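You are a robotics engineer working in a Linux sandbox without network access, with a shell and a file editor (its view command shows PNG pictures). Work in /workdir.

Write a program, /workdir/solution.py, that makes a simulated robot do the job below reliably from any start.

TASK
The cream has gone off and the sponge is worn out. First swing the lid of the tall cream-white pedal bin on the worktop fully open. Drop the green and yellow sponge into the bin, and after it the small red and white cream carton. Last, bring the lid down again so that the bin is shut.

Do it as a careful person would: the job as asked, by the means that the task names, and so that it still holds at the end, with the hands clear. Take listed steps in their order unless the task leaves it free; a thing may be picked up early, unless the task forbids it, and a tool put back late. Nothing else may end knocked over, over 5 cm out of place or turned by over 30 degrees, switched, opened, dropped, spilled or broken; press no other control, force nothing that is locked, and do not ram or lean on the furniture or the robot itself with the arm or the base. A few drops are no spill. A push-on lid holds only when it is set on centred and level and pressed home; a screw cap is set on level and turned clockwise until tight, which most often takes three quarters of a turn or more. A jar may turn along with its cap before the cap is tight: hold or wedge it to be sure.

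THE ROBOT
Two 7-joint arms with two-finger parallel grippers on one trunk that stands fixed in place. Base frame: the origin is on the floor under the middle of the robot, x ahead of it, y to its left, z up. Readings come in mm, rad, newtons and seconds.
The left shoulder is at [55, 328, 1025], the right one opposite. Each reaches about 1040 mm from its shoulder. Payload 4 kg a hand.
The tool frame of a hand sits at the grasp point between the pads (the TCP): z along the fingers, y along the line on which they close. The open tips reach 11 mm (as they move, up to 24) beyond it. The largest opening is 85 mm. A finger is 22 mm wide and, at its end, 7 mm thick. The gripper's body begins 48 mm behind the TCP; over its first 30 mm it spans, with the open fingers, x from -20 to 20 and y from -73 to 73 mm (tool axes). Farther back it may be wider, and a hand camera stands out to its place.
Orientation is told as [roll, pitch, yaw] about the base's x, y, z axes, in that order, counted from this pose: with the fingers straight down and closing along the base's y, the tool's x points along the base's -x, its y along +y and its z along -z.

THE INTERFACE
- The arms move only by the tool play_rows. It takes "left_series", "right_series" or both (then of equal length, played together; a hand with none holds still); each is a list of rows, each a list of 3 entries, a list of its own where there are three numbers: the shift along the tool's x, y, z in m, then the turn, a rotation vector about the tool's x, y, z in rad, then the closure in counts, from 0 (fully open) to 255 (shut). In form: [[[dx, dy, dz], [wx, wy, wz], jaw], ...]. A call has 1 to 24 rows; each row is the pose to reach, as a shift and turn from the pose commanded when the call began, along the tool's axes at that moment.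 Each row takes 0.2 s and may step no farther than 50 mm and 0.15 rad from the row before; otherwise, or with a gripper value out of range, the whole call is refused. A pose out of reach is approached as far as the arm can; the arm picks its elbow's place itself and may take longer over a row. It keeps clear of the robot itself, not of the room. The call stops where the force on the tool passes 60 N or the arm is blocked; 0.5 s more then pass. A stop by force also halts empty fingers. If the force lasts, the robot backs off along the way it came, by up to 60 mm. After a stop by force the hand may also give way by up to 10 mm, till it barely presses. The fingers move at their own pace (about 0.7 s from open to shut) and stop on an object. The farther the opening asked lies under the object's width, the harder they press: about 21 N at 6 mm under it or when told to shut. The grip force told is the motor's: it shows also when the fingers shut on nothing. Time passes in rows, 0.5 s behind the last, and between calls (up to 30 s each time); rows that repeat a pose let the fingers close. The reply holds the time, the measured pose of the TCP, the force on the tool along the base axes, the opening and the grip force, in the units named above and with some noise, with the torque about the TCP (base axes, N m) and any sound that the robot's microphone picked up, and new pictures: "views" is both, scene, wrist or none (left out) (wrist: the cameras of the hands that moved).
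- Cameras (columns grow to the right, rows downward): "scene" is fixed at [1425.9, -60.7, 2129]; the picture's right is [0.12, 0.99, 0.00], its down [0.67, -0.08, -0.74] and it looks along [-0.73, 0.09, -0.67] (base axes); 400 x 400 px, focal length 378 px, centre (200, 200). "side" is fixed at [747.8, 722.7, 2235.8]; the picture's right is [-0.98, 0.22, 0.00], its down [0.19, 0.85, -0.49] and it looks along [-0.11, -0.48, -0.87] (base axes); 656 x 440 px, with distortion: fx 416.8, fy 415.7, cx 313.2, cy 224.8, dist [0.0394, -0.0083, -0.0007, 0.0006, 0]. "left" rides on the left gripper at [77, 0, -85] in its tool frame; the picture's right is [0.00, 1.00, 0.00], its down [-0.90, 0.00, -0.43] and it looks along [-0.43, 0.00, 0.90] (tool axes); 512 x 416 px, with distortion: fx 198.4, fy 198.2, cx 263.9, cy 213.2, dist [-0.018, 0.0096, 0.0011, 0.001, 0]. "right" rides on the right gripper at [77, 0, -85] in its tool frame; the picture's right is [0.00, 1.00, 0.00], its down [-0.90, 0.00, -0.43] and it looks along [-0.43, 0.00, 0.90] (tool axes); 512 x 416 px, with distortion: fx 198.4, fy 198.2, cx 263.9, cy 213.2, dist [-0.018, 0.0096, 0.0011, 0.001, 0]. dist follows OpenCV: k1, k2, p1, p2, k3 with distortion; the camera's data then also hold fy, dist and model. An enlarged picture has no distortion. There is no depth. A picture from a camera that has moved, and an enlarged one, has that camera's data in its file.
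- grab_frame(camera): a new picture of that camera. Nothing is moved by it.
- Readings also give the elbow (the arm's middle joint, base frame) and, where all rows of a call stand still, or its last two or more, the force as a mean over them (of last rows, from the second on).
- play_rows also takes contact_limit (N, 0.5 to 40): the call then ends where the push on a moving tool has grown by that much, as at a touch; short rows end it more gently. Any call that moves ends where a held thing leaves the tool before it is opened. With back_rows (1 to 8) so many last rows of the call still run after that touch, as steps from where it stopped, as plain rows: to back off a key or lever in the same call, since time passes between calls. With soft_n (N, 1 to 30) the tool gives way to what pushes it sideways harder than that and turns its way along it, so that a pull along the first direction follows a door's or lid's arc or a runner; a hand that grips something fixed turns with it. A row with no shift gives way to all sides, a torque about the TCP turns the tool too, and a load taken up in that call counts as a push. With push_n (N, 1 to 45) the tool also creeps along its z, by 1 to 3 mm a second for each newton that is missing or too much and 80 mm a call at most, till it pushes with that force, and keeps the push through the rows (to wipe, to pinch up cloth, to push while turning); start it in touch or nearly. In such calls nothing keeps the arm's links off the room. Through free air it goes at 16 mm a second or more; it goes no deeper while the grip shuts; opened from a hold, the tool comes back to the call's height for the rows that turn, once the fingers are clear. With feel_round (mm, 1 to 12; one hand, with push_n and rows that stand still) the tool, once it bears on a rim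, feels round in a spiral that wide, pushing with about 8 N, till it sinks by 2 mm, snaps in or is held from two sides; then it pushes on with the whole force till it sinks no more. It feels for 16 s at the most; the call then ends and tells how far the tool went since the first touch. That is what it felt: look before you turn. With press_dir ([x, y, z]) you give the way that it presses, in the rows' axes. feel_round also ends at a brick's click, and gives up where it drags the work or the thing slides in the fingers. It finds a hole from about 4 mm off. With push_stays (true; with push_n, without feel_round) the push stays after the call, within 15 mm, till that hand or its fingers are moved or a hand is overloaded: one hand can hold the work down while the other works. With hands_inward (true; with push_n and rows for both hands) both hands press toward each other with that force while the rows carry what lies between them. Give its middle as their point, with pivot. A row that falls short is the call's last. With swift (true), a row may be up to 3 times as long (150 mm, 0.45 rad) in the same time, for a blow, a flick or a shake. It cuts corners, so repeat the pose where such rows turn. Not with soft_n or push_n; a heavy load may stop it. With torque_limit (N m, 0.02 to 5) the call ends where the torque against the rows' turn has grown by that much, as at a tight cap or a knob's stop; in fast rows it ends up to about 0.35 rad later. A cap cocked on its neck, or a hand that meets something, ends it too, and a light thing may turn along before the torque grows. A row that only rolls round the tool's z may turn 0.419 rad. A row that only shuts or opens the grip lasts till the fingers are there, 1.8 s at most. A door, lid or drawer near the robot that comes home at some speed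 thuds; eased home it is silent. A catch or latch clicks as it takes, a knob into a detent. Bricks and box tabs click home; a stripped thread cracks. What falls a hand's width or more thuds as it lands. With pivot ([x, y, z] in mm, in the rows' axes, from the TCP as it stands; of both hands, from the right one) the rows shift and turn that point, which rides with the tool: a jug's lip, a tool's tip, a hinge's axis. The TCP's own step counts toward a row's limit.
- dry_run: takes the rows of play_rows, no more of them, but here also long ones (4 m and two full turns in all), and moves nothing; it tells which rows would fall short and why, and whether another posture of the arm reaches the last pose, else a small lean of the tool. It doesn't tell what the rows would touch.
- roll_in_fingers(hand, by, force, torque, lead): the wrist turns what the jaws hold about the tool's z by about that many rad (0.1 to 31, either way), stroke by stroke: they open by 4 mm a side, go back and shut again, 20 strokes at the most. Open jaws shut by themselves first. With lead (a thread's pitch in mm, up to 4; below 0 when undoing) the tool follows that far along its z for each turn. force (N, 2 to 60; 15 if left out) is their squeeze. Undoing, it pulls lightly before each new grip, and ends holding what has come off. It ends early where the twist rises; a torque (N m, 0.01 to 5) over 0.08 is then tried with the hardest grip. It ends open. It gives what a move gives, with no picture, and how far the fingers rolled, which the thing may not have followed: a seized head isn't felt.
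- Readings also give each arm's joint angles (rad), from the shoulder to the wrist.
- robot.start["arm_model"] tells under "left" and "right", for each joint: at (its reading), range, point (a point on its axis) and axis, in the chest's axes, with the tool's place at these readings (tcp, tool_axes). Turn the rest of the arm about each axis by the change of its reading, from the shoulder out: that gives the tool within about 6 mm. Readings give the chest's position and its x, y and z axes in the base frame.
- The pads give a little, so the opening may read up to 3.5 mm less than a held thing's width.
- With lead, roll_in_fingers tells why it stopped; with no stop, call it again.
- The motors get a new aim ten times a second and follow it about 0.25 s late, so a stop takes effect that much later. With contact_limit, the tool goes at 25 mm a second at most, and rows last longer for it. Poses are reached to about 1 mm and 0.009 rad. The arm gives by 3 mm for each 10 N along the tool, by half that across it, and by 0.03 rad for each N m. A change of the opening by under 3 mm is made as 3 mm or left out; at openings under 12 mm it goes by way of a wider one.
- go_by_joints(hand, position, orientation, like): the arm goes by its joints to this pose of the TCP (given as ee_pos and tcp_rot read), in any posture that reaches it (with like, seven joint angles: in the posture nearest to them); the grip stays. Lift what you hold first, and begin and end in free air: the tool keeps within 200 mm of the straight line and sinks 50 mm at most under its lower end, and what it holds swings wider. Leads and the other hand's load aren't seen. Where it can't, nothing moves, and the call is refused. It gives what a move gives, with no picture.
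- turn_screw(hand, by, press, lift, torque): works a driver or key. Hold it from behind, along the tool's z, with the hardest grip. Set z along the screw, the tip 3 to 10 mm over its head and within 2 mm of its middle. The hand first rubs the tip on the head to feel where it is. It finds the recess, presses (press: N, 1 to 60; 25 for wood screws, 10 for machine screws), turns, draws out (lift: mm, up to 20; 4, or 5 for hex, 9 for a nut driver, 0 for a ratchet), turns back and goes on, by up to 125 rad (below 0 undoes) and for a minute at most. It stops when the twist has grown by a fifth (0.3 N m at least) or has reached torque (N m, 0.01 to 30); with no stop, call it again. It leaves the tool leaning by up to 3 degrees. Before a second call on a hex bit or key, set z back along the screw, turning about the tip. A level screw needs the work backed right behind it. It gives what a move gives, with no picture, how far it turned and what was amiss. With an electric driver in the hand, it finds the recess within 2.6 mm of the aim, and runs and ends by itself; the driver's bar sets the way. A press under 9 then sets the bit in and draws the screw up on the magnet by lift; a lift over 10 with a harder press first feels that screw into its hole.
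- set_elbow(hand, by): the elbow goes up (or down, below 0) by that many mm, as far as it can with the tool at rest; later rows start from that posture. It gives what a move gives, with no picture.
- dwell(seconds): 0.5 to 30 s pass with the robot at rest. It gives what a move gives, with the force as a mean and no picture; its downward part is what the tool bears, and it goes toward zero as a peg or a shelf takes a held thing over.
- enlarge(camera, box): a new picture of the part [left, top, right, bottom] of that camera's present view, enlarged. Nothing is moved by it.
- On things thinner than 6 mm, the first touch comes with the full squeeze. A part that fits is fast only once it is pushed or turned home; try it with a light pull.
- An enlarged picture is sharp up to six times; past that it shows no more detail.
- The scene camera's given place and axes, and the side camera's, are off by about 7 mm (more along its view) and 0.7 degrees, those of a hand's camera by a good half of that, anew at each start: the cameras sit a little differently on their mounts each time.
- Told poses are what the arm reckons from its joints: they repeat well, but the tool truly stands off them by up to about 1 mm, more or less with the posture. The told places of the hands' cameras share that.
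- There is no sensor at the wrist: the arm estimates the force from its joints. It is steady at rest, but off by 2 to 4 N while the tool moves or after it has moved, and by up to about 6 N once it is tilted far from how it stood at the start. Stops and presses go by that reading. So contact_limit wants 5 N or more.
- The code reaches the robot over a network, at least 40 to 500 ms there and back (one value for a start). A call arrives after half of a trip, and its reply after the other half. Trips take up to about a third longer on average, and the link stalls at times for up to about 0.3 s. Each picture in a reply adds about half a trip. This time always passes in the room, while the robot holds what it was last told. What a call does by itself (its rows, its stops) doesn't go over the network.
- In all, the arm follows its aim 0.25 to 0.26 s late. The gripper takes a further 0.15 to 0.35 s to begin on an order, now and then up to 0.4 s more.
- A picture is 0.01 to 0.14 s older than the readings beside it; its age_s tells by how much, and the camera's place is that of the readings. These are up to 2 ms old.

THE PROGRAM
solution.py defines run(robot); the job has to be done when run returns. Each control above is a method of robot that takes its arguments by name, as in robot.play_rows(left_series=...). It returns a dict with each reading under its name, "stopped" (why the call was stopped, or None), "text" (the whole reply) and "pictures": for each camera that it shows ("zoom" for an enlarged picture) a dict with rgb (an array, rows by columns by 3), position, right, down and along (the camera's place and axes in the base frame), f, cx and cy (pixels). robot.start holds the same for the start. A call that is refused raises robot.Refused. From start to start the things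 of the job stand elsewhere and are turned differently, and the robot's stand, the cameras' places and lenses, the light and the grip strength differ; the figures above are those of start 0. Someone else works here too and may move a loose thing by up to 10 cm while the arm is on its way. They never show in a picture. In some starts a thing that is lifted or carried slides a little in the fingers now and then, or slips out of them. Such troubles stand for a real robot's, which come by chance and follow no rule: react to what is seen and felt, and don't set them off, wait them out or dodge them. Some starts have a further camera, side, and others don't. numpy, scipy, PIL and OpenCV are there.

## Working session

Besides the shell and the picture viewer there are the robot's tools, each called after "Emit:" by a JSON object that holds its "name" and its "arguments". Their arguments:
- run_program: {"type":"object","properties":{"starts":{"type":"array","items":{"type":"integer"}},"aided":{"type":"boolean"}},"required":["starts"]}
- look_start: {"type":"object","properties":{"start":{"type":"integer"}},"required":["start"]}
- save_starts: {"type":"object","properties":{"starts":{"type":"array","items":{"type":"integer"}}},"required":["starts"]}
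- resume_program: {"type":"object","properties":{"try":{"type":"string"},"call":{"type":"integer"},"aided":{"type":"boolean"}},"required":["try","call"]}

Start 0 reads:
t: 0.0
left_ee_pos: [373.1, 335.8, 1129.3]
left_tcp_rot: [0.0, 0.0, 0.002]
left_contact_force: [0.0, 0.0, 0.0]
left_ft_torque: [0.0, 0.0, 0.0]
left_gripper_width: 85.3
left_gripper_force: 0.0
left_joint angles: [-1.861, -0.255, -1.456, 1.567, -0.253, 1.604, -2.742]
left_elbow: [82.1, 219.1, 1429.9]
right_ee_pos: [374.0, -335.4, 1129.3]
right_tcp_rot: [-0.002, -0.002, 0.0]
right_contact_force: [0.0, 0.0, 0.0]
right_ft_torque: [0.0, 0.0, 0.0]
right_gripper_width: 85.3
right_gripper_force: 0.0
right_joint angles: [-1.915, -0.384, -1.332, 1.569, -0.375, 1.66, -2.576]
right_elbow: [106.1, -173.0, 1412.0]
chest position: [-0.1, -0.0, 1024.8]
chest axes: [[1.0, 0.0, 0.0], [0.0, 1.0, 0.0], [0.0, 0.0, 1.0]]
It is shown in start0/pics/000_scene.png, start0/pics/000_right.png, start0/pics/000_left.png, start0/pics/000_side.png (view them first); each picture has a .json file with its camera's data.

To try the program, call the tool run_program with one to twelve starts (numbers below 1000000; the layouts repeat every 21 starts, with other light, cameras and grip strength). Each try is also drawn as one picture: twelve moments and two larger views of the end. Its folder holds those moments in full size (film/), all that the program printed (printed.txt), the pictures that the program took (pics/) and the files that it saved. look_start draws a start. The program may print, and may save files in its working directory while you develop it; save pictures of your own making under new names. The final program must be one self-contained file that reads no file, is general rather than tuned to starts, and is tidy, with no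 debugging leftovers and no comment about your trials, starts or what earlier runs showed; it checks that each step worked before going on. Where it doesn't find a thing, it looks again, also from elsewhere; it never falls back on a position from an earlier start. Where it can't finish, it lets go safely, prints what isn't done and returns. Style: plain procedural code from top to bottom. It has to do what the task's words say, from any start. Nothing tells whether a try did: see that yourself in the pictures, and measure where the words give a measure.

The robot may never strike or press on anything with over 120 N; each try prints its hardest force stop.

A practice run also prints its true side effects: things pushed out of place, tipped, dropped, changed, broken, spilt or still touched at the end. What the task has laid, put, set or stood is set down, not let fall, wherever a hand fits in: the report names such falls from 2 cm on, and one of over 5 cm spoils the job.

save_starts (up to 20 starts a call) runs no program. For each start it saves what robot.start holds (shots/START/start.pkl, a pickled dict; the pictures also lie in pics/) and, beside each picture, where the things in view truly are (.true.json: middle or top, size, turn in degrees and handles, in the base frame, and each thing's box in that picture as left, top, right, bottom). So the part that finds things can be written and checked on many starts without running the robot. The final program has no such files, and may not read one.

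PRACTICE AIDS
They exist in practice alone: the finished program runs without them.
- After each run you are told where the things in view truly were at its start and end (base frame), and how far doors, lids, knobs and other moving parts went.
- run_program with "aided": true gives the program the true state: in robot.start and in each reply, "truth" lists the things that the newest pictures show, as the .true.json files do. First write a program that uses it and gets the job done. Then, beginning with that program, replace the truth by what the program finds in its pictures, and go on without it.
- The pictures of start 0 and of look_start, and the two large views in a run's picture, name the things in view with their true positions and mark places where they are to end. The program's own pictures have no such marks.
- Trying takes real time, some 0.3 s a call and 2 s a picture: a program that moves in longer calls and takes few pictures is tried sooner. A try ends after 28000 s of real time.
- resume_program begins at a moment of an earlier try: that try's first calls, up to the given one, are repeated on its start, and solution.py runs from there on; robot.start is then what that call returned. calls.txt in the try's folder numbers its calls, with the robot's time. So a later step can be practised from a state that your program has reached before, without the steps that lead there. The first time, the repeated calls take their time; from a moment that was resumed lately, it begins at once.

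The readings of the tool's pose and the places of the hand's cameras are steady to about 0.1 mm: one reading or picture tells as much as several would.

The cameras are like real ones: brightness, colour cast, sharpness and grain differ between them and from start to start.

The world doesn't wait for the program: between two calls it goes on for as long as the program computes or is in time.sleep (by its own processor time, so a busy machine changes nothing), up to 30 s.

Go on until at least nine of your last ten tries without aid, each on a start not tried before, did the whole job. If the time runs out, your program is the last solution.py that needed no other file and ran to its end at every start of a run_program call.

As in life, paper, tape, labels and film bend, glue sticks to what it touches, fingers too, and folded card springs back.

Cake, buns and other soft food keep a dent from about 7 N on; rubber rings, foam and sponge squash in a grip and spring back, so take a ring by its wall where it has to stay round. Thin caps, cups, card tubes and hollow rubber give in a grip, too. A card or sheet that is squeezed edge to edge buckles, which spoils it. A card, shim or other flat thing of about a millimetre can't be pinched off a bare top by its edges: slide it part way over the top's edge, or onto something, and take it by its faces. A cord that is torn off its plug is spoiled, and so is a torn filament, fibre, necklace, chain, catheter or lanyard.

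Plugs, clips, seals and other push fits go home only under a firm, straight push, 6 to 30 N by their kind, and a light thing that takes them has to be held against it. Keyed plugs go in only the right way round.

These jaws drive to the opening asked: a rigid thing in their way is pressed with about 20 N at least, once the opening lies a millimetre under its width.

```bash
cd /workdir; ls -laR . | head -50; cat start0/pics/*.json; nproc; free -g; python3 -c "import cv2, scipy, numpy, sys; print(cv2.__version__, scipy.__version__, numpy.__version__, sys.version)"
```

```text
.:
total 16
drwxr-xr-x  4 agent agent 4096 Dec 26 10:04 .
drwxr-xr-x 22 root  root  4096 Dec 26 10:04 ..
drwxr-xr-x  2 agent agent 4096 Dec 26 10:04 pics
drwxr-xr-x  3 agent agent 4096 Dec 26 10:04 start0

./pics:
total 8
drwxr-xr-x 2 agent agent 4096 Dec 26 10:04 .
drwxr-xr-x 4 agent agent 4096 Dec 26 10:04 ..

./start0:
total 12
drwxr-xr-x 3 agent agent 4096 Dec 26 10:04 .
drwxr-xr-x 4 agent agent 4096 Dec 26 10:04 ..
drwxr-xr-x 2 agent agent 4096 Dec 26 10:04 pics

./start0/pics:
total 1236
drwxr-xr-x 2 agent agent   4096 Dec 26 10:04 .
drwxr-xr-x 3 agent agent   4096 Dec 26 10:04 ..
-rw-r--r-- 1 agent agent    270 Jan  1  1970 000_left.json
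-rw-r--r-- 1 agent agent 252338 Jan  1  1970 000_left.png
-rw-r--r-- 1 agent agent    272 Jan  1  1970 000_right.json
-rw-r--r-- 1 agent agent 296328 Jan  1  1970 000_right.png
-rw-r--r-- 1 agent agent    196 Jan  1  1970 000_scene.json
-rw-r--r-- 1 agent agent 245136 Jan  1  1970 000_scene.png
-rw-r--r-- 1 agent agent    275 Jan  1  1970 000_side.json
-rw-r--r-- 1 agent agent 442239 Jan  1  1970 000_side.png
{"position": [296.4, 335.9, 1214.5], "right": [0.0001, 1.0, -0.0002], "down": [0.9032, 0.0001, 0.4294], "along": [0.4294, -0.0001, -0.9032], "f": 198.4, "cx": 263.9, "cy": 213.2, "fy": 198.2, "dist": [-0.018, 0.0096, 0.0011, 0.001, 0], "model": "radial", "age_s": 0.133}{"position": [296.9, -334.8, 1213.1], "right": [0.0019, 1.0, -0.0009], "down": [0.9022, -0.0014, 0.4312], "along": [0.4312, -0.0016, -0.9022], "f": 198.4, "cx": 263.9, "cy": 213.2, "fy": 198.2, "dist": [-0.018, 0.0096, 0.0011, 0.001, 0], "model": "radial", "age_s": 0.135}{"position": [1425.9, -60.7, 2129.0], "right": [0.1209, 0.9927, 0.0], "down": [0.6685, -0.0814, -0.7392], "along": [-0.7338, 0.0894, -0.6734], "f": 377.7, "cx": 200.0, "cy": 200.0, "age_s": 0.112}{"position": [747.8, 722.7, 2235.8], "right": [-0.9759, 0.2183, 0.0], "down": [0.1902, 0.8504, -0.4906], "along": [-0.1071, -0.4788, -0.8714], "f": 416.8, "cx": 313.2, "cy": 224.8, "fy": 415.7, "dist": [0.0394, -0.0083, -0.0007, 0.0006, 0], "model": "radial", "age_s": 0.116}2
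               total        used        free      shared  buff/cache   available
Mem:               3           0           3           0           0           3
Swap:              0           0           0
4.12.0 1.16.1 2.3.5 3.13.15 (main, Aug  5 2026, 12:25:43) [GCC 15.3.0]
```

View /workdir/start0/pics/000_scene.png

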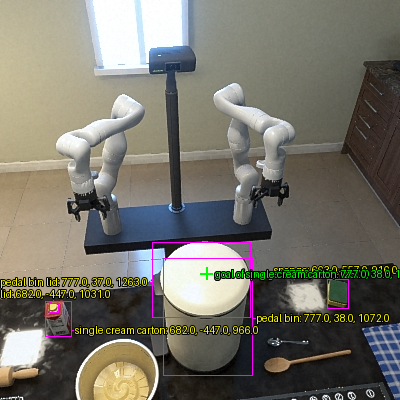

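View /workdir/start0/pics/000_right.png

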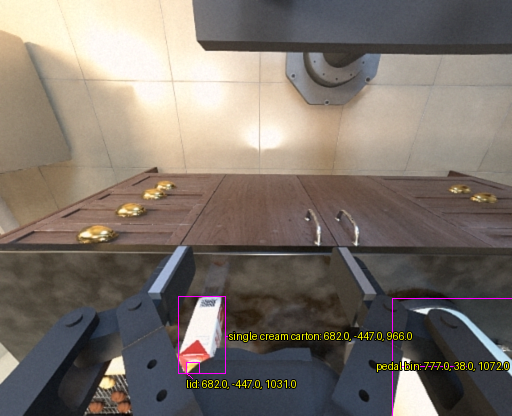

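View /workdir/start0/pics/000_left.png

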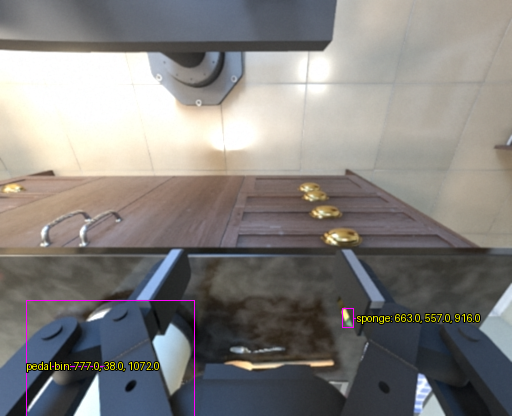

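View /workdir/start0/pics/000_side.png

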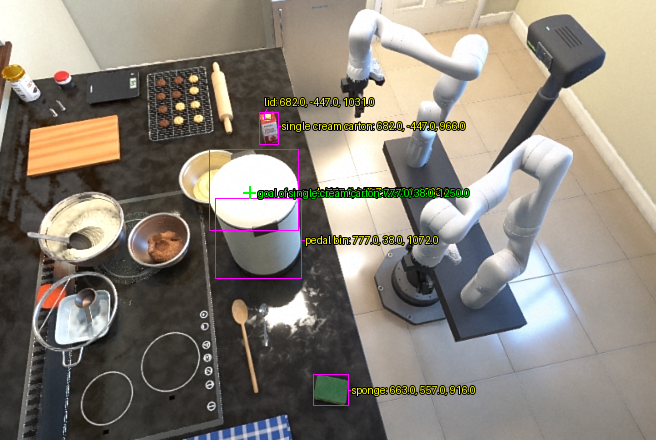

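Emit:
{"name": "save_starts", "arguments": {"starts": [0,1,2,3,4,5,6,7,8,9,10,11,12,13,14,15,16,17,18,19]}}

```text
shots/0: start.pkl, pics/000_scene.true.json, pics/000_right.true.json, pics/000_left.true.json, pics/000_side.true.json
shots/1: start.pkl, pics/000_scene.true.json, pics/000_right.true.json, pics/000_left.true.json, pics/000_side.true.json
shots/2: start.pkl, pics/000_scene.true.json, pics/000_right.true.json, pics/000_left.true.json, pics/000_side.true.json
shots/3: start.pkl, pics/000_scene.true.json, pics/000_right.true.json, pics/000_left.true.json, pics/000_side.true.json
shots/4: start.pkl, pics/000_scene.true.json, pics/000_right.true.json, pics/000_left.true.json, pics/000_side.true.json
shots/5: start.pkl, pics/000_scene.true.json, pics/000_right.true.json, pics/000_left.true.json, pics/000_side.true.json
shots/6: start.pkl, pics/000_scene.true.json, pics/000_right.true.json, pics/000_left.true.json, pics/000_side.true.json
shots/7: start.pkl, pics/000_scene.true.json, pics/000_right.true.json, pics/000_left.true.json, pics/000_side.true.json
shots/8: start.pkl, pics/000_scene.true.json, pics/000_right.true.json, pics/000_left.true.json, pics/000_side.true.json
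shots/9: start.pkl, pics/000_scene.true.json, pics/000_right.true.json, pics/000_left.true.json, pics/000_side.true.json
shots/10: start.pkl, pics/000_scene.true.json, pics/000_right.true.json, pics/000_left.true.json, pics/000_side.true.json
shots/11: start.pkl, pics/000_scene.true.json, pics/000_right.true.json, pics/000_left.true.json, pics/000_side.true.json
shots/12: start.pkl, pics/000_scene.true.json, pics/000_right.true.json, pics/000_left.true.json, pics/000_side.true.json
shots/13: start.pkl, pics/000_scene.true.json, pics/000_right.true.json, pics/000_left.true.json, pics/000_side.true.json
shots/14: start.pkl, pics/000_scene.true.json, pics/000_right.true.json, pics/000_left.true.json, pics/000_side.true.json
shots/15: start.pkl, pics/000_scene.true.json, pics/000_right.true.json, pics/000_left.true.json, pics/000_side.true.json
shots/16: start.pkl, pics/000_scene.true.json, pics/000_right.true.json, pics/000_left.true.json, pics/000_side.true.json
shots/17: start.pkl, pics/000_scene.true.json, pics/000_right.true.json, pics/000_left.true.json, pics/000_side.true.json
shots/18: start.pkl, pics/000_scene.true.json, pics/000_right.true.json, pics/000_left.true.json, pics/000_side.true.json
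shots/19: start.pkl, pics/000_scene.true.json, pics/000_right.true.json, pics/000_left.true.json, pics/000_side.true.json
```

```bash
cd /workdir; ls -R shots | head -40; cat shots/0/pics/*.true.json
```

```text
shots:
0
1
10
11
12
13
14
15
16
17
18
19
2
3
4
5
6
7
8
9

shots/0:
pics
start.pkl

shots/0/pics:
000_left.json
000_left.png
000_left.true.json
000_right.json
000_right.png
000_right.true.json
000_scene.json
000_scene.png
000_scene.true.json
000_side.json
000_side.png
000_side.true.json

{"time_s": 0.0, "things": [{"name": "pedal bin lid", "centre": [777.0, 37.0, 1263.0], "handles": [[792.0, -98.0, 1251.0]], "moves": "turns", "axis": [-0.99, -0.11, 0.0], "pivot": [763.0, 162.0, 1249.0], "now": -0.0, "shut_open": [0.0, 94.0]}, {"name": "sponge", "centre": [663.0, 557.0, 916.0], "corners": [[716.0, 567.0, 903.0], [634.0, 602.0, 917.0], [610.0, 547.0, 903.0], [692.0, 512.0, 903.0]], "top_z": 932.0, "box": [342, 308, 353, 327]}, {"name": "pedal bin", "centre": [777.0, 38.0, 1072.0], "size": [250.0, 250.0, 345.0], "yaw": 6.0, "tilt": 0, "foot_top_z": [900.0, 1245.0], "box": [26, 300, 194, 434]}, {"name": "single cream carton", "centre": [682.0, -447.0, 966.0], "size": [57.0, 57.0, 133.0], "yaw": 4.0, "tilt": 0, "foot_top_z": [900.0, 1033.0]}, {"name": "lid", "centre": [682.0, -447.0, 1031.0], "size": [27.0, 27.0, 11.0], "yaw": 4.0, "tilt": 0, "foot_top_z": [1025.0, 1036.0]}]}{"time_s": 0.0, "things": [{"name": "pedal bin lid", "centre": [777.0, 37.0, 1263.0], "handles": [[792.0, -98.0, 1251.0]], "moves": "turns", "axis": [-0.99, -0.11, 0.0], "pivot": [763.0, 162.0, 1249.0], "now": -0.0, "shut_open": [0.0, 94.0]}, {"name": "sponge", "centre": [663.0, 557.0, 916.0], "corners": [[716.0, 567.0, 903.0], [634.0, 602.0, 917.0], [610.0, 547.0, 903.0], [692.0, 512.0, 903.0]],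 "top_z": 932.0}, {"name": "pedal bin", "centre": [777.0, 38.0, 1072.0], "size": [250.0, 250.0, 345.0], "yaw": 6.0, "tilt": 0, "foot_top_z": [900.0, 1245.0], "box": [392, 298, 541, 439]}, {"name": "single cream carton", "centre": [682.0, -447.0, 966.0], "size": [57.0, 57.0, 133.0], "yaw": 4.0, "tilt": 0, "foot_top_z": [900.0, 1033.0], "box": [178, 296, 225, 373]}, {"name": "lid", "centre": [682.0, -447.0, 1031.0], "size": [27.0, 27.0, 11.0], "yaw": 4.0, "tilt": 0, "foot_top_z": [1025.0, 1036.0], "box": [186, 362, 199, 373]}]}{"time_s": 0.0, "things": [{"name": "pedal bin lid", "centre": [777.0, 37.0, 1263.0], "handles": [[792.0, -98.0, 1251.0]], "moves": "turns", "axis": [-0.99, -0.11, 0.0], "pivot": [763.0, 162.0, 1249.0], "now": -0.0, "shut_open": [0.0, 94.0], "box": [152, 242, 250, 317]}, {"name": "sponge", "centre": [663.0, 557.0, 916.0], "corners": [[716.0, 567.0, 903.0], [634.0, 602.0, 917.0], [610.0, 547.0, 903.0], [692.0, 512.0, 903.0]], "top_z": 932.0, "box": [327, 279, 348, 308]}, {"name": "pedal bin", "centre": [777.0, 38.0, 1072.0], "size": [250.0, 250.0, 345.0], "yaw": 6.0, "tilt": 0, "foot_top_z": [900.0, 1245.0], "box": [163, 258, 252, 375]}, {"name": "single cream carton", "centre": [682.0, -447.0, 966.0], "size": [57.0, 57.0, 133.0], "yaw": 4.0, "tilt": 0, "foot_top_z": [900.0, 1033.0], "box": [45, 301, 71, 336]}, {"name": "lid", "centre": [682.0, -447.0, 1031.0], "size": [27.0, 27.0, 11.0], "yaw": 4.0, "tilt": 0, "foot_top_z": [1025.0, 1036.0], "box": [49, 303, 58, 312]}]}{"time_s": 0.0, "things": [{"name": "pedal bin lid", "centre": [777.0, 37.0, 1263.0], "handles": [[792.0, -98.0, 1251.0]], "moves": "turns", "axis": [-0.99, -0.11, 0.0], "pivot": [763.0, 162.0, 1249.0], "now": -0.0, "shut_open": [0.0, 94.0], "box": [209, 149, 298, 230]}, {"name": "sponge",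 "centre": [663.0, 557.0, 916.0], "corners": [[716.0, 567.0, 903.0], [634.0, 602.0, 917.0], [610.0, 547.0, 903.0], [692.0, 512.0, 903.0]], "top_z": 932.0, "box": [313, 374, 348, 405]}, {"name": "pedal bin", "centre": [777.0, 38.0, 1072.0], "size": [250.0, 250.0, 345.0], "yaw": 6.0, "tilt": 0, "foot_top_z": [900.0, 1245.0], "box": [215, 198, 301, 278]}, {"name": "single cream carton", "centre": [682.0, -447.0, 966.0], "size": [57.0, 57.0, 133.0], "yaw": 4.0, "tilt": 0, "foot_top_z": [900.0, 1033.0], "box": [259, 112, 278, 144]}, {"name": "lid", "centre": [682.0, -447.0, 1031.0], "size": [27.0, 27.0, 11.0], "yaw": 4.0, "tilt": 0, "foot_top_z": [1025.0, 1036.0], "box": [264, 113, 271, 119]}]}
```

Emit:
{"name": "save_starts", "arguments": {"starts": [20,21,22,23,24,25,26,27,28,29,30,31,32,33,34,35,36,37,38,39]}}

```text
shots/20: start.pkl, pics/000_scene.true.json, pics/000_right.true.json, pics/000_left.true.json, pics/000_side.true.json
shots/21: start.pkl, pics/000_scene.true.json, pics/000_right.true.json, pics/000_left.true.json, pics/000_side.true.json
shots/22: start.pkl, pics/000_scene.true.json, pics/000_right.true.json, pics/000_left.true.json, pics/000_side.true.json
shots/23: start.pkl, pics/000_scene.true.json, pics/000_right.true.json, pics/000_left.true.json, pics/000_side.true.json
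shots/24: start.pkl, pics/000_scene.true.json, pics/000_right.true.json, pics/000_left.true.json, pics/000_side.true.json
shots/25: start.pkl, pics/000_scene.true.json, pics/000_right.true.json, pics/000_left.true.json, pics/000_side.true.json
shots/26: start.pkl, pics/000_scene.true.json, pics/000_right.true.json, pics/000_left.true.json, pics/000_side.true.json
shots/27: start.pkl, pics/000_scene.true.json, pics/000_right.true.json, pics/000_left.true.json, pics/000_side.true.json
shots/28: start.pkl, pics/000_scene.true.json, pics/000_right.true.json, pics/000_left.true.json, pics/000_side.true.json
shots/29: start.pkl, pics/000_scene.true.json, pics/000_right.true.json, pics/000_left.true.json, pics/000_side.true.json
shots/30: start.pkl, pics/000_scene.true.json, pics/000_right.true.json, pics/000_left.true.json, pics/000_side.true.json
shots/31: start.pkl, pics/000_scene.true.json, pics/000_right.true.json, pics/000_left.true.json, pics/000_side.true.json
shots/32: start.pkl, pics/000_scene.true.json, pics/000_right.true.json, pics/000_left.true.json, pics/000_side.true.json
shots/33: start.pkl, pics/000_scene.true.json, pics/000_right.true.json, pics/000_left.true.json, pics/000_side.true.json
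shots/34: start.pkl, pics/000_scene.true.json, pics/000_right.true.json, pics/000_left.true.json, pics/000_side.true.json
shots/35: start.pkl, pics/000_scene.true.json, pics/000_right.true.json, pics/000_left.true.json, pics/000_side.true.json
shots/36: start.pkl, pics/000_scene.true.json, pics/000_right.true.json, pics/000_left.true.json, pics/000_side.true.json
shots/37: start.pkl, pics/000_scene.true.json, pics/000_right.true.json, pics/000_left.true.json, pics/000_side.true.json
shots/38: start.pkl, pics/000_scene.true.json, pics/000_right.true.json, pics/000_left.true.json, pics/000_side.true.json
shots/39: start.pkl, pics/000_scene.true.json, pics/000_right.true.json, pics/000_left.true.json, pics/000_side.true.json
```

```bash
cd /workdir; cat > summ.py <<'E'
import json,pickle,glob,os,numpy as np
for s in sorted(int(os.path.basename(p)) for p in glob.glob('shots/*')):
    st=pickle.load(open(f'shots/{s}/start.pkl','rb'))
    T={}
    for f in glob.glob(f'shots/{s}/pics/*.true.json'):
        for t in json.load(open(f))['things']: T[t['name']]=t
    b=T['pedal bin'];l=T['pedal bin lid'];sp=T.get('sponge');c=T.get('single cream carton')
    cs=np.array(sp['corners'])
    d=[np.linalg.norm((cs[i]-cs[i-1])[:2]).round() for i in range(4)]
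    print(s,list(st['pictures']),'bin',b['centre'],b['size'],b['yaw'],b['foot_top_z'],'h',l['handles'],'piv',l['pivot'],l['shut_open'],'\n     sp',sp['centre'],sp['top_z'],d,'cart',c['centre'],c['size'],c['yaw'],[k for k in T if k not in('pedal bin','pedal bin lid','sponge','single cream carton','lid')], np.round(st['pictures']['scene']['position']))
print({k:(v if k not in('pictures',) else None) for k,v in st.items()})
E
python3 summ.py
```

```text
0 ['scene', 'right', 'left', 'side'] bin [777.0, 38.0, 1072.0] [250.0, 250.0, 345.0] 6.0 [900.0, 1245.0] h [[792.0, -98.0, 1251.0]] piv [763.0, 162.0, 1249.0] [0.0, 94.0] 
     sp [663.0, 557.0, 916.0] 932.0 [np.float64(60.0), np.float64(89.0), np.float64(60.0), np.float64(89.0)] cart [682.0, -447.0, 966.0] [57.0, 57.0, 133.0] 4.0 [] [1426.  -61. 2129.]
1 ['scene', 'right', 'left', 'side'] bin [710.0, -145.0, 1072.0] [250.0, 250.0, 345.0] -94.0 [900.0, 1245.0] h [[573.0, -136.0, 1251.0]] piv [835.0, -154.0, 1249.0] [0.0, 94.0] 
     sp [439.0, 258.0, 916.0] 932.0 [np.float64(60.0), np.float64(90.0), np.float64(60.0), np.float64(90.0)] cart [414.0, -497.0, 966.0] [57.0, 57.0, 133.0] -7.0 ['pedal', 'top left drawer unit drawer', 'teaspoon', 'medium steel bowl'] [1209.  -14. 2086.]
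2 ['scene', 'right', 'left', 'side'] bin [602.0, -28.0, 1072.0] [250.0, 250.0, 345.0] -179.0 [900.0, 1245.0] h [[600.0, 109.0, 1251.0]] piv [604.0, -153.0, 1249.0] [0.0, 94.0] 
     sp [576.0, 290.0, 916.0] 932.0 [np.float64(60.0), np.float64(89.0), np.float64(60.0), np.float64(89.0)] cart [547.0, -307.0, 966.0] [57.0, 57.0, 133.0] 153.0 ['pedal'] [1218.  312. 1933.]
3 ['scene', 'right', 'left', 'side'] bin [465.0, 516.0, 1072.0] [250.0, 250.0, 345.0] 50.0 [900.0, 1245.0] h [[569.0, 427.0, 1251.0]] piv [370.0, 597.0, 1249.0] [0.0, 94.0] 
     sp [122.0, 757.0, 916.0] 932.0 [np.float64(90.0), np.float64(60.0), np.float64(89.0), np.float64(60.0)] cart [750.0, 286.0, 966.0] [57.0, 57.0, 133.0] -55.0 ['pedal'] [-393.  248. 2208.]
4 ['scene', 'right', 'left', 'side'] bin [688.0, 25.0, 1072.0] [250.0, 250.0, 345.0] -2.0 [900.0, 1245.0] h [[684.0, -112.0, 1251.0]] piv [692.0, 150.0, 1249.0] [0.0, 94.0] 
     sp [593.0, 315.0, 916.0] 932.0 [np.float64(90.0), np.float64(60.0), np.float64(90.0), np.float64(60.0)] cart [502.0, -435.0, 966.0] [57.0, 57.0, 133.0] 22.0 ['pedal', 'teaspoon'] [1082.  244. 2155.]
5 ['scene', 'right', 'left', 'side'] bin [681.0, 24.0, 1072.0] [250.0, 250.0, 345.0] -179.0 [900.0, 1245.0] h [[679.0, 161.0, 1251.0]] piv [683.0, -101.0, 1249.0] [0.0, 94.0] 
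     sp [646.0, 305.0, 916.0] 932.0 [np.float64(59.0), np.float64(89.0), np.float64(59.0), np.float64(89.0)] cart [610.0, -329.0, 966.0] [57.0, 57.0, 133.0] -75.0 ['pedal'] [ -93. -875. 2090.]
6 ['scene', 'right', 'left', 'side'] bin [657.0, 59.0, 1072.0] [250.0, 250.0, 345.0] -170.0 [900.0, 1245.0] h [[632.0, 194.0, 1251.0]] piv [680.0, -64.0, 1249.0] [0.0, 94.0] 
     sp [700.0, 576.0, 916.0] 932.0 [np.float64(90.0), np.float64(60.0), np.float64(90.0), np.float64(60.0)] cart [683.0, -244.0, 966.0] [57.0, 57.0, 133.0] -97.0 ['pedal'] [  29.  521. 2177.]
7 ['scene', 'right', 'left', 'side'] bin [725.0, 62.0, 1072.0] [250.0, 250.0, 345.0] 171.0 [900.0, 1245.0] h [[746.0, 197.0, 1251.0]] piv [706.0, -61.0, 1249.0] [0.0, 94.0] 
     sp [648.0, 508.0, 916.0] 932.0 [np.float64(59.0), np.float64(89.0), np.float64(59.0), np.float64(89.0)] cart [531.0, -271.0, 966.0] [57.0, 57.0, 133.0] -6.0 ['pedal'] [1228.   75. 2151.]
8 ['scene', 'right', 'left', 'side'] bin [496.0, 562.0, 1072.0] [250.0, 250.0, 345.0] -43.0 [900.0, 1245.0] h [[402.0, 462.0, 1251.0]] piv [581.0, 653.0, 1249.0] [0.0, 94.0] 
     sp [130.0, 554.0, 916.0] 932.0 [np.float64(60.0), np.float64(89.0), np.float64(59.0), np.float64(89.0)] cart [704.0, 101.0, 966.0] [57.0, 57.0, 133.0] 79.0 ['teaspoon', 'wooden spoon', 'pedal', 'right ring key', 'middle ring key', 'hob minus key', 'front left ring key', 'hob plus key', 'back left ring key', 'hob power key'] [ 933.  725. 2140.]
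9 ['scene', 'right', 'left', 'side'] bin [573.0, -472.0, 1072.0] [250.0, 250.0, 345.0] -129.0 [900.0, 1245.0] h [[467.0, -385.0, 1251.0]] piv [669.0, -552.0, 1249.0] [0.0, 94.0] 
     sp [768.0, -147.0, 916.0] 932.0 [np.float64(60.0), np.float64(90.0), np.float64(60.0), np.float64(90.0)] cart [296.0, -536.0, 966.0] [57.0, 57.0, 133.0] -132.0 ['medium steel bowl', 'vanilla batter', 'pedal'] [ 389.  483. 2114.]
10 ['scene', 'right', 'left', 'side'] bin [650.0, 40.0, 1072.0] [250.0, 250.0, 345.0] -180.0 [900.0, 1245.0] h [[650.0, 177.0, 1251.0]] piv [650.0, -85.0, 1249.0] [0.0, 94.0] 
     sp [603.0, 375.0, 916.0] 932.0 [np.float64(60.0), np.float64(90.0), np.float64(60.0), np.float64(90.0)] cart [466.0, -102.0, 966.0] [57.0, 57.0, 133.0] 167.0 ['pedal', 'teaspoon'] [ 193.  546. 2146.]
11 ['scene', 'right', 'left', 'side'] bin [630.0, 61.0, 1072.0] [250.0, 250.0, 345.0] 2.0 [900.0, 1245.0] h [[635.0, -76.0, 1251.0]] piv [625.0, 186.0, 1249.0] [0.0, 94.0] 
     sp [557.0, 394.0, 916.0] 932.0 [np.float64(60.0), np.float64(90.0), np.float64(60.0), np.float64(90.0)] cart [593.0, -366.0, 966.0] [57.0, 57.0, 133.0] 132.0 ['pedal'] [ 999.  491. 2127.]
12 ['scene', 'right', 'left', 'side'] bin [667.0, 126.0, 1072.0] [250.0, 250.0, 345.0] -104.0 [900.0, 1245.0] h [[534.0, 159.0, 1251.0]] piv [788.0, 96.0, 1249.0] [0.0, 94.0] 
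     sp [647.0, 629.0, 916.0] 932.0 [np.float64(89.0), np.float64(60.0), np.float64(89.0), np.float64(60.0)] cart [753.0, -395.0, 966.0] [57.0, 57.0, 133.0] -174.0 ['pedal'] [ 872. 1192. 2309.]
13 ['scene', 'right', 'left', 'side'] bin [700.0, 40.0, 1072.0] [250.0, 250.0, 345.0] -180.0 [900.0, 1245.0] h [[700.0, 177.0, 1251.0]] piv [700.0, -85.0, 1249.0] [0.0, 94.0] 
     sp [657.0, 471.0, 916.0] 932.0 [np.float64(60.0), np.float64(90.0), np.float64(59.0), np.float64(89.0)] cart [660.0, -288.0, 966.0] [57.0, 57.0, 133.0] -9.0 ['pedal'] [ 408.  780. 2087.]
14 ['scene', 'right', 'left', 'side'] bin [686.0, 46.0, 1072.0] [250.0, 250.0, 345.0] -1.0 [900.0, 1245.0] h [[683.0, -91.0, 1251.0]] piv [689.0, 171.0, 1249.0] [0.0, 94.0] 
     sp [753.0, 306.0, 916.0] 932.0 [np.float64(60.0), np.float64(90.0), np.float64(60.0), np.float64(90.0)] cart [763.0, -402.0, 966.0] [57.0, 57.0, 133.0] 72.0 ['pedal'] [1244.  -11. 2125.]
15 ['scene', 'right', 'left', 'side'] bin [655.0, -106.0, 1072.0] [250.0, 250.0, 345.0] 173.0 [900.0, 1245.0] h [[672.0, 30.0, 1251.0]] piv [639.0, -230.0, 1249.0] [0.0, 94.0] 
     sp [643.0, 388.0, 916.0] 932.0 [np.float64(89.0), np.float64(59.0), np.float64(89.0), np.float64(59.0)] cart [739.0, -487.0, 966.0] [57.0, 57.0, 133.0] -179.0 [] [1051.  404. 2194.]
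16 ['scene', 'right', 'left', 'side'] bin [712.0, 50.0, 1072.0] [250.0, 250.0, 345.0] -176.0 [900.0, 1245.0] h [[702.0, 187.0, 1251.0]] piv [721.0, -75.0, 1249.0] [0.0, 94.0] 
     sp [647.0, 373.0, 916.0] 932.0 [np.float64(90.0), np.float64(59.0), np.float64(90.0), np.float64(59.0)] cart [612.0, -252.0, 966.0] [57.0, 57.0, 133.0] -151.0 ['pedal'] [ 565.  643. 2135.]
17 ['scene', 'right', 'left', 'side'] bin [627.0, 75.0, 1072.0] [250.0, 250.0, 345.0] -18.0 [900.0, 1245.0] h [[584.0, -55.0, 1251.0]] piv [667.0, 194.0, 1249.0] [0.0, 94.0] 
     sp [629.0, 473.0, 916.0] 932.0 [np.float64(61.0), np.float64(90.0), np.float64(61.0), np.float64(90.0)] cart [550.0, -419.0, 966.0] [57.0, 57.0, 133.0] 45.0 ['pedal'] [1159. -311. 2156.]
18 ['scene', 'right', 'left', 'side'] bin [750.0, 40.0, 1072.0] [250.0, 250.0, 345.0] -180.0 [900.0, 1245.0] h [[750.0, 177.0, 1251.0]] piv [750.0, -85.0, 1249.0] [0.0, 94.0] 
     sp [641.0, 265.0, 916.0] 932.0 [np.float64(60.0), np.float64(89.0), np.float64(60.0), np.float64(89.0)] cart [598.0, -285.0, 966.0] [57.0, 57.0, 133.0] -177.0 ['pedal'] [ 732.  540. 2119.]
19 ['scene', 'right', 'left', 'side'] bin [664.0, 12.0, 1072.0] [250.0, 250.0, 345.0] -3.0 [900.0, 1245.0] h [[657.0, -125.0, 1251.0]] piv [671.0, 137.0, 1249.0] [0.0, 94.0] 
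     sp [604.0, 335.0, 916.0] 932.0 [np.float64(89.0), np.float64(61.0), np.float64(89.0), np.float64(61.0)] cart [622.0, -236.0, 966.0] [57.0, 57.0, 133.0] 109.0 ['pedal'] [1478.  296. 2280.]
20 ['scene', 'right', 'left', 'side'] bin [654.0, 113.0, 1072.0] [250.0, 250.0, 345.0] -175.0 [900.0, 1245.0] h [[643.0, 250.0, 1251.0]] piv [664.0, -12.0, 1249.0] [0.0, 94.0] 
     sp [734.0, 416.0, 916.0] 932.0 [np.float64(89.0), np.float64(60.0), np.float64(89.0), np.float64(60.0)] cart [823.0, -251.0, 966.0] [57.0, 57.0, 133.0] 22.0 ['pedal'] [ 797.  735. 2074.]
21 ['scene', 'right', 'left', 'side'] bin [777.0, 38.0, 1072.0] [250.0, 250.0, 345.0] 6.0 [900.0, 1245.0] h [[792.0, -98.0, 1251.0]] piv [763.0, 162.0, 1249.0] [0.0, 94.0] 
     sp [663.0, 557.0, 916.0] 932.0 [np.float64(60.0), np.float64(89.0), np.float64(60.0), np.float64(89.0)] cart [682.0, -447.0, 966.0] [57.0, 57.0, 133.0] 4.0 [] [1276. -107. 2246.]
22 ['scene', 'right', 'left', 'side'] bin [710.0, -145.0, 1072.0] [250.0, 250.0, 345.0] -94.0 [900.0, 1245.0] h [[573.0, -136.0, 1251.0]] piv [835.0, -154.0, 1249.0] [0.0, 94.0] 
     sp [439.0, 258.0, 916.0] 932.0 [np.float64(60.0), np.float64(90.0), np.float64(60.0), np.float64(90.0)] cart [414.0, -497.0, 966.0] [57.0, 57.0, 133.0] -7.0 ['pedal', 'top left drawer unit drawer', 'teaspoon', 'medium steel bowl'] [ 784.  545. 2094.]
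23 ['scene', 'right', 'left', 'side'] bin [602.0, -28.0, 1072.0] [250.0, 250.0, 345.0] -179.0 [900.0, 1245.0] h [[600.0, 109.0, 1251.0]] piv [604.0, -153.0, 1249.0] [0.0, 94.0] 
     sp [576.0, 290.0, 916.0] 932.0 [np.float64(60.0), np.float64(89.0), np.float64(60.0), np.float64(89.0)] cart [547.0, -307.0, 966.0] [57.0, 57.0, 133.0] 153.0 ['pedal'] [1259.  160. 1944.]
24 ['scene', 'right', 'left', 'side'] bin [465.0, 516.0, 1072.0] [250.0, 250.0, 345.0] 50.0 [900.0, 1245.0] h [[569.0, 427.0, 1251.0]] piv [370.0, 597.0, 1249.0] [0.0, 94.0] 
     sp [122.0, 757.0, 916.0] 932.0 [np.float64(90.0), np.float64(60.0), np.float64(89.0), np.float64(60.0)] cart [750.0, 286.0, 966.0] [57.0, 57.0, 133.0] -55.0 ['pedal'] [ 474. -407. 2183.]
25 ['scene', 'right', 'left', 'side'] bin [688.0, 25.0, 1072.0] [250.0, 250.0, 345.0] -2.0 [900.0, 1245.0] h [[684.0, -112.0, 1251.0]] piv [692.0, 150.0, 1249.0] [0.0, 94.0] 
     sp [593.0, 315.0, 916.0] 932.0 [np.float64(90.0), np.float64(60.0), np.float64(90.0), np.float64(60.0)] cart [502.0, -435.0, 966.0] [57.0, 57.0, 133.0] 22.0 ['pedal', 'teaspoon'] [1021.  398. 2123.]
26 ['scene', 'right', 'left', 'side'] bin [681.0, 24.0, 1072.0] [250.0, 250.0, 345.0] -179.0 [900.0, 1245.0] h [[679.0, 161.0, 1251.0]] piv [683.0, -101.0, 1249.0] [0.0, 94.0] 
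     sp [646.0, 305.0, 916.0] 932.0 [np.float64(59.0), np.float64(89.0), np.float64(59.0), np.float64(89.0)] cart [610.0, -329.0, 966.0] [57.0, 57.0, 133.0] -75.0 ['pedal'] [  86. -766. 2315.]
27 ['scene', 'right', 'left', 'side'] bin [657.0, 59.0, 1072.0] [250.0, 250.0, 345.0] -170.0 [900.0, 1245.0] h [[632.0, 194.0, 1251.0]] piv [680.0, -64.0, 1249.0] [0.0, 94.0] 
     sp [700.0, 576.0, 916.0] 932.0 [np.float64(90.0), np.float64(60.0), np.float64(90.0), np.float64(60.0)] cart [683.0, -244.0, 966.0] [57.0, 57.0, 133.0] -97.0 ['pedal'] [-184.  898. 2272.]
28 ['scene', 'right', 'left', 'side'] bin [725.0, 62.0, 1072.0] [250.0, 250.0, 345.0] 171.0 [900.0, 1245.0] h [[746.0, 197.0, 1251.0]] piv [706.0, -61.0, 1249.0] [0.0, 94.0] 
     sp [648.0, 508.0, 916.0] 932.0 [np.float64(59.0), np.float64(89.0), np.float64(59.0), np.float64(89.0)] cart [531.0, -271.0, 966.0] [57.0, 57.0, 133.0] -6.0 ['pedal'] [1198.  -57. 2159.]
29 ['scene', 'right', 'left', 'side'] bin [496.0, 562.0, 1072.0] [250.0, 250.0, 345.0] -43.0 [900.0, 1245.0] h [[402.0, 462.0, 1251.0]] piv [581.0, 653.0, 1249.0] [0.0, 94.0] 
     sp [130.0, 554.0, 916.0] 932.0 [np.float64(60.0), np.float64(89.0), np.float64(59.0), np.float64(89.0)] cart [704.0, 101.0, 966.0] [57.0, 57.0, 133.0] 79.0 ['teaspoon', 'wooden spoon', 'pedal', 'right ring key', 'middle ring key', 'hob minus key', 'front left ring key', 'hob plus key', 'back left ring key', 'hob power key'] [ 714. 1015. 2038.]
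30 ['scene', 'right', 'left', 'side'] bin [573.0, -472.0, 1072.0] [250.0, 250.0, 345.0] -129.0 [900.0, 1245.0] h [[467.0, -385.0, 1251.0]] piv [669.0, -552.0, 1249.0] [0.0, 94.0] 
     sp [768.0, -147.0, 916.0] 932.0 [np.float64(60.0), np.float64(90.0), np.float64(60.0), np.float64(90.0)] cart [296.0, -536.0, 966.0] [57.0, 57.0, 133.0] -132.0 ['medium steel bowl', 'vanilla batter', 'pedal'] [-454. -469. 1990.]
31 ['scene', 'right', 'left', 'side'] bin [650.0, 40.0, 1072.0] [250.0, 250.0, 345.0] -180.0 [900.0, 1245.0] h [[650.0, 177.0, 1251.0]] piv [650.0, -85.0, 1249.0] [0.0, 94.0] 
     sp [603.0, 375.0, 916.0] 932.0 [np.float64(60.0), np.float64(90.0), np.float64(60.0), np.float64(90.0)] cart [466.0, -102.0, 966.0] [57.0, 57.0, 133.0] 167.0 ['pedal', 'teaspoon'] [1070.  -98. 2145.]
32 ['scene', 'right', 'left', 'side'] bin [630.0, 61.0, 1072.0] [250.0, 250.0, 345.0] 2.0 [900.0, 1245.0] h [[635.0, -76.0, 1251.0]] piv [625.0, 186.0, 1249.0] [0.0, 94.0] 
     sp [557.0, 394.0, 916.0] 932.0 [np.float64(60.0), np.float64(90.0), np.float64(60.0), np.float64(90.0)] cart [593.0, -366.0, 966.0] [57.0, 57.0, 133.0] 132.0 ['pedal'] [1074.  574. 2019.]
33 ['scene', 'right', 'left', 'side'] bin [667.0, 126.0, 1072.0] [250.0, 250.0, 345.0] -104.0 [900.0, 1245.0] h [[534.0, 159.0, 1251.0]] piv [788.0, 96.0, 1249.0] [0.0, 94.0] 
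     sp [647.0, 629.0, 916.0] 932.0 [np.float64(89.0), np.float64(60.0), np.float64(89.0), np.float64(60.0)] cart [753.0, -395.0, 966.0] [57.0, 57.0, 133.0] -174.0 ['pedal'] [1226. -535. 1976.]
34 ['scene', 'right', 'left', 'side'] bin [700.0, 40.0, 1072.0] [250.0, 250.0, 345.0] -180.0 [900.0, 1245.0] h [[700.0, 177.0, 1251.0]] piv [700.0, -85.0, 1249.0] [0.0, 94.0] 
     sp [657.0, 471.0, 916.0] 932.0 [np.float64(60.0), np.float64(90.0), np.float64(59.0), np.float64(89.0)] cart [660.0, -288.0, 966.0] [57.0, 57.0, 133.0] -9.0 ['pedal'] [1195.   63. 2182.]
35 ['scene', 'right', 'left', 'side'] bin [686.0, 46.0, 1072.0] [250.0, 250.0, 345.0] -1.0 [900.0, 1245.0] h [[683.0, -91.0, 1251.0]] piv [689.0, 171.0, 1249.0] [0.0, 94.0] 
     sp [753.0, 306.0, 916.0] 932.0 [np.float64(60.0), np.float64(90.0), np.float64(60.0), np.float64(90.0)] cart [763.0, -402.0, 966.0] [57.0, 57.0, 133.0] 72.0 ['pedal'] [1253.  786. 2213.]
36 ['scene', 'right', 'left', 'side'] bin [655.0, -106.0, 1072.0] [250.0, 250.0, 345.0] 173.0 [900.0, 1245.0] h [[672.0, 30.0, 1251.0]] piv [639.0, -230.0, 1249.0] [0.0, 94.0] 
     sp [643.0, 388.0, 916.0] 932.0 [np.float64(89.0), np.float64(59.0), np.float64(89.0), np.float64(59.0)] cart [739.0, -487.0, 966.0] [57.0, 57.0, 133.0] -179.0 [] [1359.   18. 2074.]
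37 ['scene', 'right', 'left', 'side'] bin [712.0, 50.0, 1072.0] [250.0, 250.0, 345.0] -176.0 [900.0, 1245.0] h [[702.0, 187.0, 1251.0]] piv [721.0, -75.0, 1249.0] [0.0, 94.0] 
     sp [647.0, 373.0, 916.0] 932.0 [np.float64(90.0), np.float64(59.0), np.float64(90.0), np.float64(59.0)] cart [612.0, -252.0, 966.0] [57.0, 57.0, 133.0] -151.0 ['pedal'] [ -29.  709. 2324.]
38 ['scene', 'right', 'left', 'side'] bin [627.0, 75.0, 1072.0] [250.0, 250.0, 345.0] -18.0 [900.0, 1245.0] h [[584.0, -55.0, 1251.0]] piv [667.0, 194.0, 1249.0] [0.0, 94.0] 
     sp [629.0, 473.0, 916.0] 932.0 [np.float64(61.0), np.float64(90.0), np.float64(61.0), np.float64(90.0)] cart [550.0, -419.0, 966.0] [57.0, 57.0, 133.0] 45.0 ['pedal'] [1353.  266. 2013.]
39 ['scene', 'right', 'left', 'side'] bin [750.0, 40.0, 1072.0] [250.0, 250.0, 345.0] -180.0 [900.0, 1245.0] h [[750.0, 177.0, 1251.0]] piv [750.0, -85.0, 1249.0] [0.0, 94.0] 
     sp [641.0, 265.0, 916.0] 932.0 [np.float64(60.0), np.float64(89.0), np.float64(60.0), np.float64(89.0)] cart [598.0, -285.0, 966.0] [57.0, 57.0, 133.0] -177.0 ['pedal'] [ 450.  693. 1978.]
{'stopped': None, 'text': 't: 0.0\nleft_ee_pos: [372.9, 334.9, 1129.6]\nleft_tcp_rot: [-0.002, 0.002, -0.003]\nleft_contact_force: [0.0, 0.0, 0.0]\nleft_ft_torque: [0.0, 0.0, 0.0]\nleft_gripper_width: 85.2\nleft_gripper_force: 0.0\nleft_joint angles: [-1.861, -0.255, -1.457, 1.567, -0.253, 1.606, -2.74]\nleft_elbow: [80.9, 219.0, 1430.1]\nright_ee_pos: [374.2, -335.1, 1129.7]\nright_tcp_rot: [-0.002, -0.003, 0.002]\nright_contact_force: [0.0, 0.0, 0.0]\nright_ft_torque: [0.0, 0.0, 0.0]\nright_gripper_width: 85.2\nright_gripper_force: 0.0\nright_joint angles: [-1.915, -0.384, -1.332, 1.567, -0.375, 1.66, -2.576]\nright_elbow: [105.0, -173.0, 1412.9]\nchest position: [0.0, 0.1, 1024.9]\nchest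 axes: [[1.0, 0.0, 0.0], [0.0, 1.0, 0.0], [0.0, 0.0, 1.0]]', 't': 0.0, 'left_ee_pos': [372.9, 334.9, 1129.6], 'left_tcp_rot': [-0.002, 0.002, -0.003], 'left_contact_force': [0.0, 0.0, 0.0], 'left_ft_torque': [0.0, 0.0, 0.0], 'left_gripper_width': 85.2, 'left_gripper_force': 0.0, 'left_joint angles': [-1.861, -0.255, -1.457, 1.567, -0.253, 1.606, -2.74], 'left_elbow': [80.9, 219.0, 1430.1], 'right_ee_pos': [374.2, -335.1, 1129.7], 'right_tcp_rot': [-0.002, -0.003, 0.002], 'right_contact_force': [0.0, 0.0, 0.0], 'right_ft_torque': [0.0, 0.0, 0.0], 'right_gripper_width': 85.2, 'right_gripper_force': 0.0, 'right_joint angles': [-1.915, -0.384, -1.332, 1.567, -0.375, 1.66, -2.576], 'right_elbow': [105.0, -173.0, 1412.9], 'chest position': [0.0, 0.1, 1024.9], 'chest axes': [[1.0, 0.0, 0.0], [0.0, 1.0, 0.0], [0.0, 0.0, 1.0]], 'pictures': None, 'arm_model': {'left': {'at': [-1.85982, -0.25464, -1.457, 1.56643, -0.25325, 1.60623, -2.74069], 'range': [[-3.05433, 3.05433], [-2.19911, 2.19911], [-3.05433, 3.05433], [0.03491, 2.53073], [-3.05433, 3.05433], [-2.04204, 2.04204], [-3.05433, 3.05433]], 'point': [[60.0, 330.0, -128.4], [54.8, 328.5, 0.0], [63.8, 275.9, 203.6], [81.4, 219.4, 405.6], [275.8, 294.5, 410.8], [373.5, 335.4, 414.3], [373.2, 335.1, 246.9]], 'axis': [[0.0, 0.0, -1.0], [-0.9585, -0.2851, 0.0], [0.0718, -0.2414, 0.9678], [-0.383, 0.8892, 0.2502], [0.9213, 0.3876, 0.0328], [-0.3878, 0.9218, -0.0001], [-0.0025, -0.0012, -1.0]], 'slides': [False, False, False, False, False, False, False], 'tcp': [372.8, 334.9, 104.8], 'tool_axes': [[-1.0, 0.0027, 0.0025], [0.0027, 1.0, -0.0012], [-0.0025, -0.0012, -1.0]]}, 'right': {'at': [-1.91375, -0.3845, -1.33134, 1.56713, -0.3749, 1.66016, -2.57576], 'range': [[-3.05433, 3.05433], [-2.19911, 2.19911], [-3.05433, 3.05433], [0.03491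, 2.53073], [-3.05433, 3.05433], [-2.04204, 2.04204], [-3.05433, 3.05433]], 'point': [[60.0, -330.0, -128.4], [54.9, -328.2, 0.0], [75.5, -251.7, 195.0], [105.4, -172.5, 387.7], [284.1, -278.6, 404.6], [373.3, -334.9, 414.4], [373.9, -335.0, 247.0]], 'axis': [[0.0, 0.0, 1.0], [0.9417, -0.3363, 0.0], [-0.1262, -0.3532, -0.927], [0.5262, 0.7683, -0.3644], [-0.8414, 0.5325, -0.0923], [0.5347, 0.845, 0.0003], [-0.0028, 0.0014, 1.0]], 'slides': [False, False, False, False, False, False, False], 'tcp': [374.3, -335.2, 104.9], 'tool_axes': [[-1.0, -0.0017, -0.0028], [-0.0017, 1.0, -0.0014], [0.0028, -0.0014, -1.0]]}}}
```

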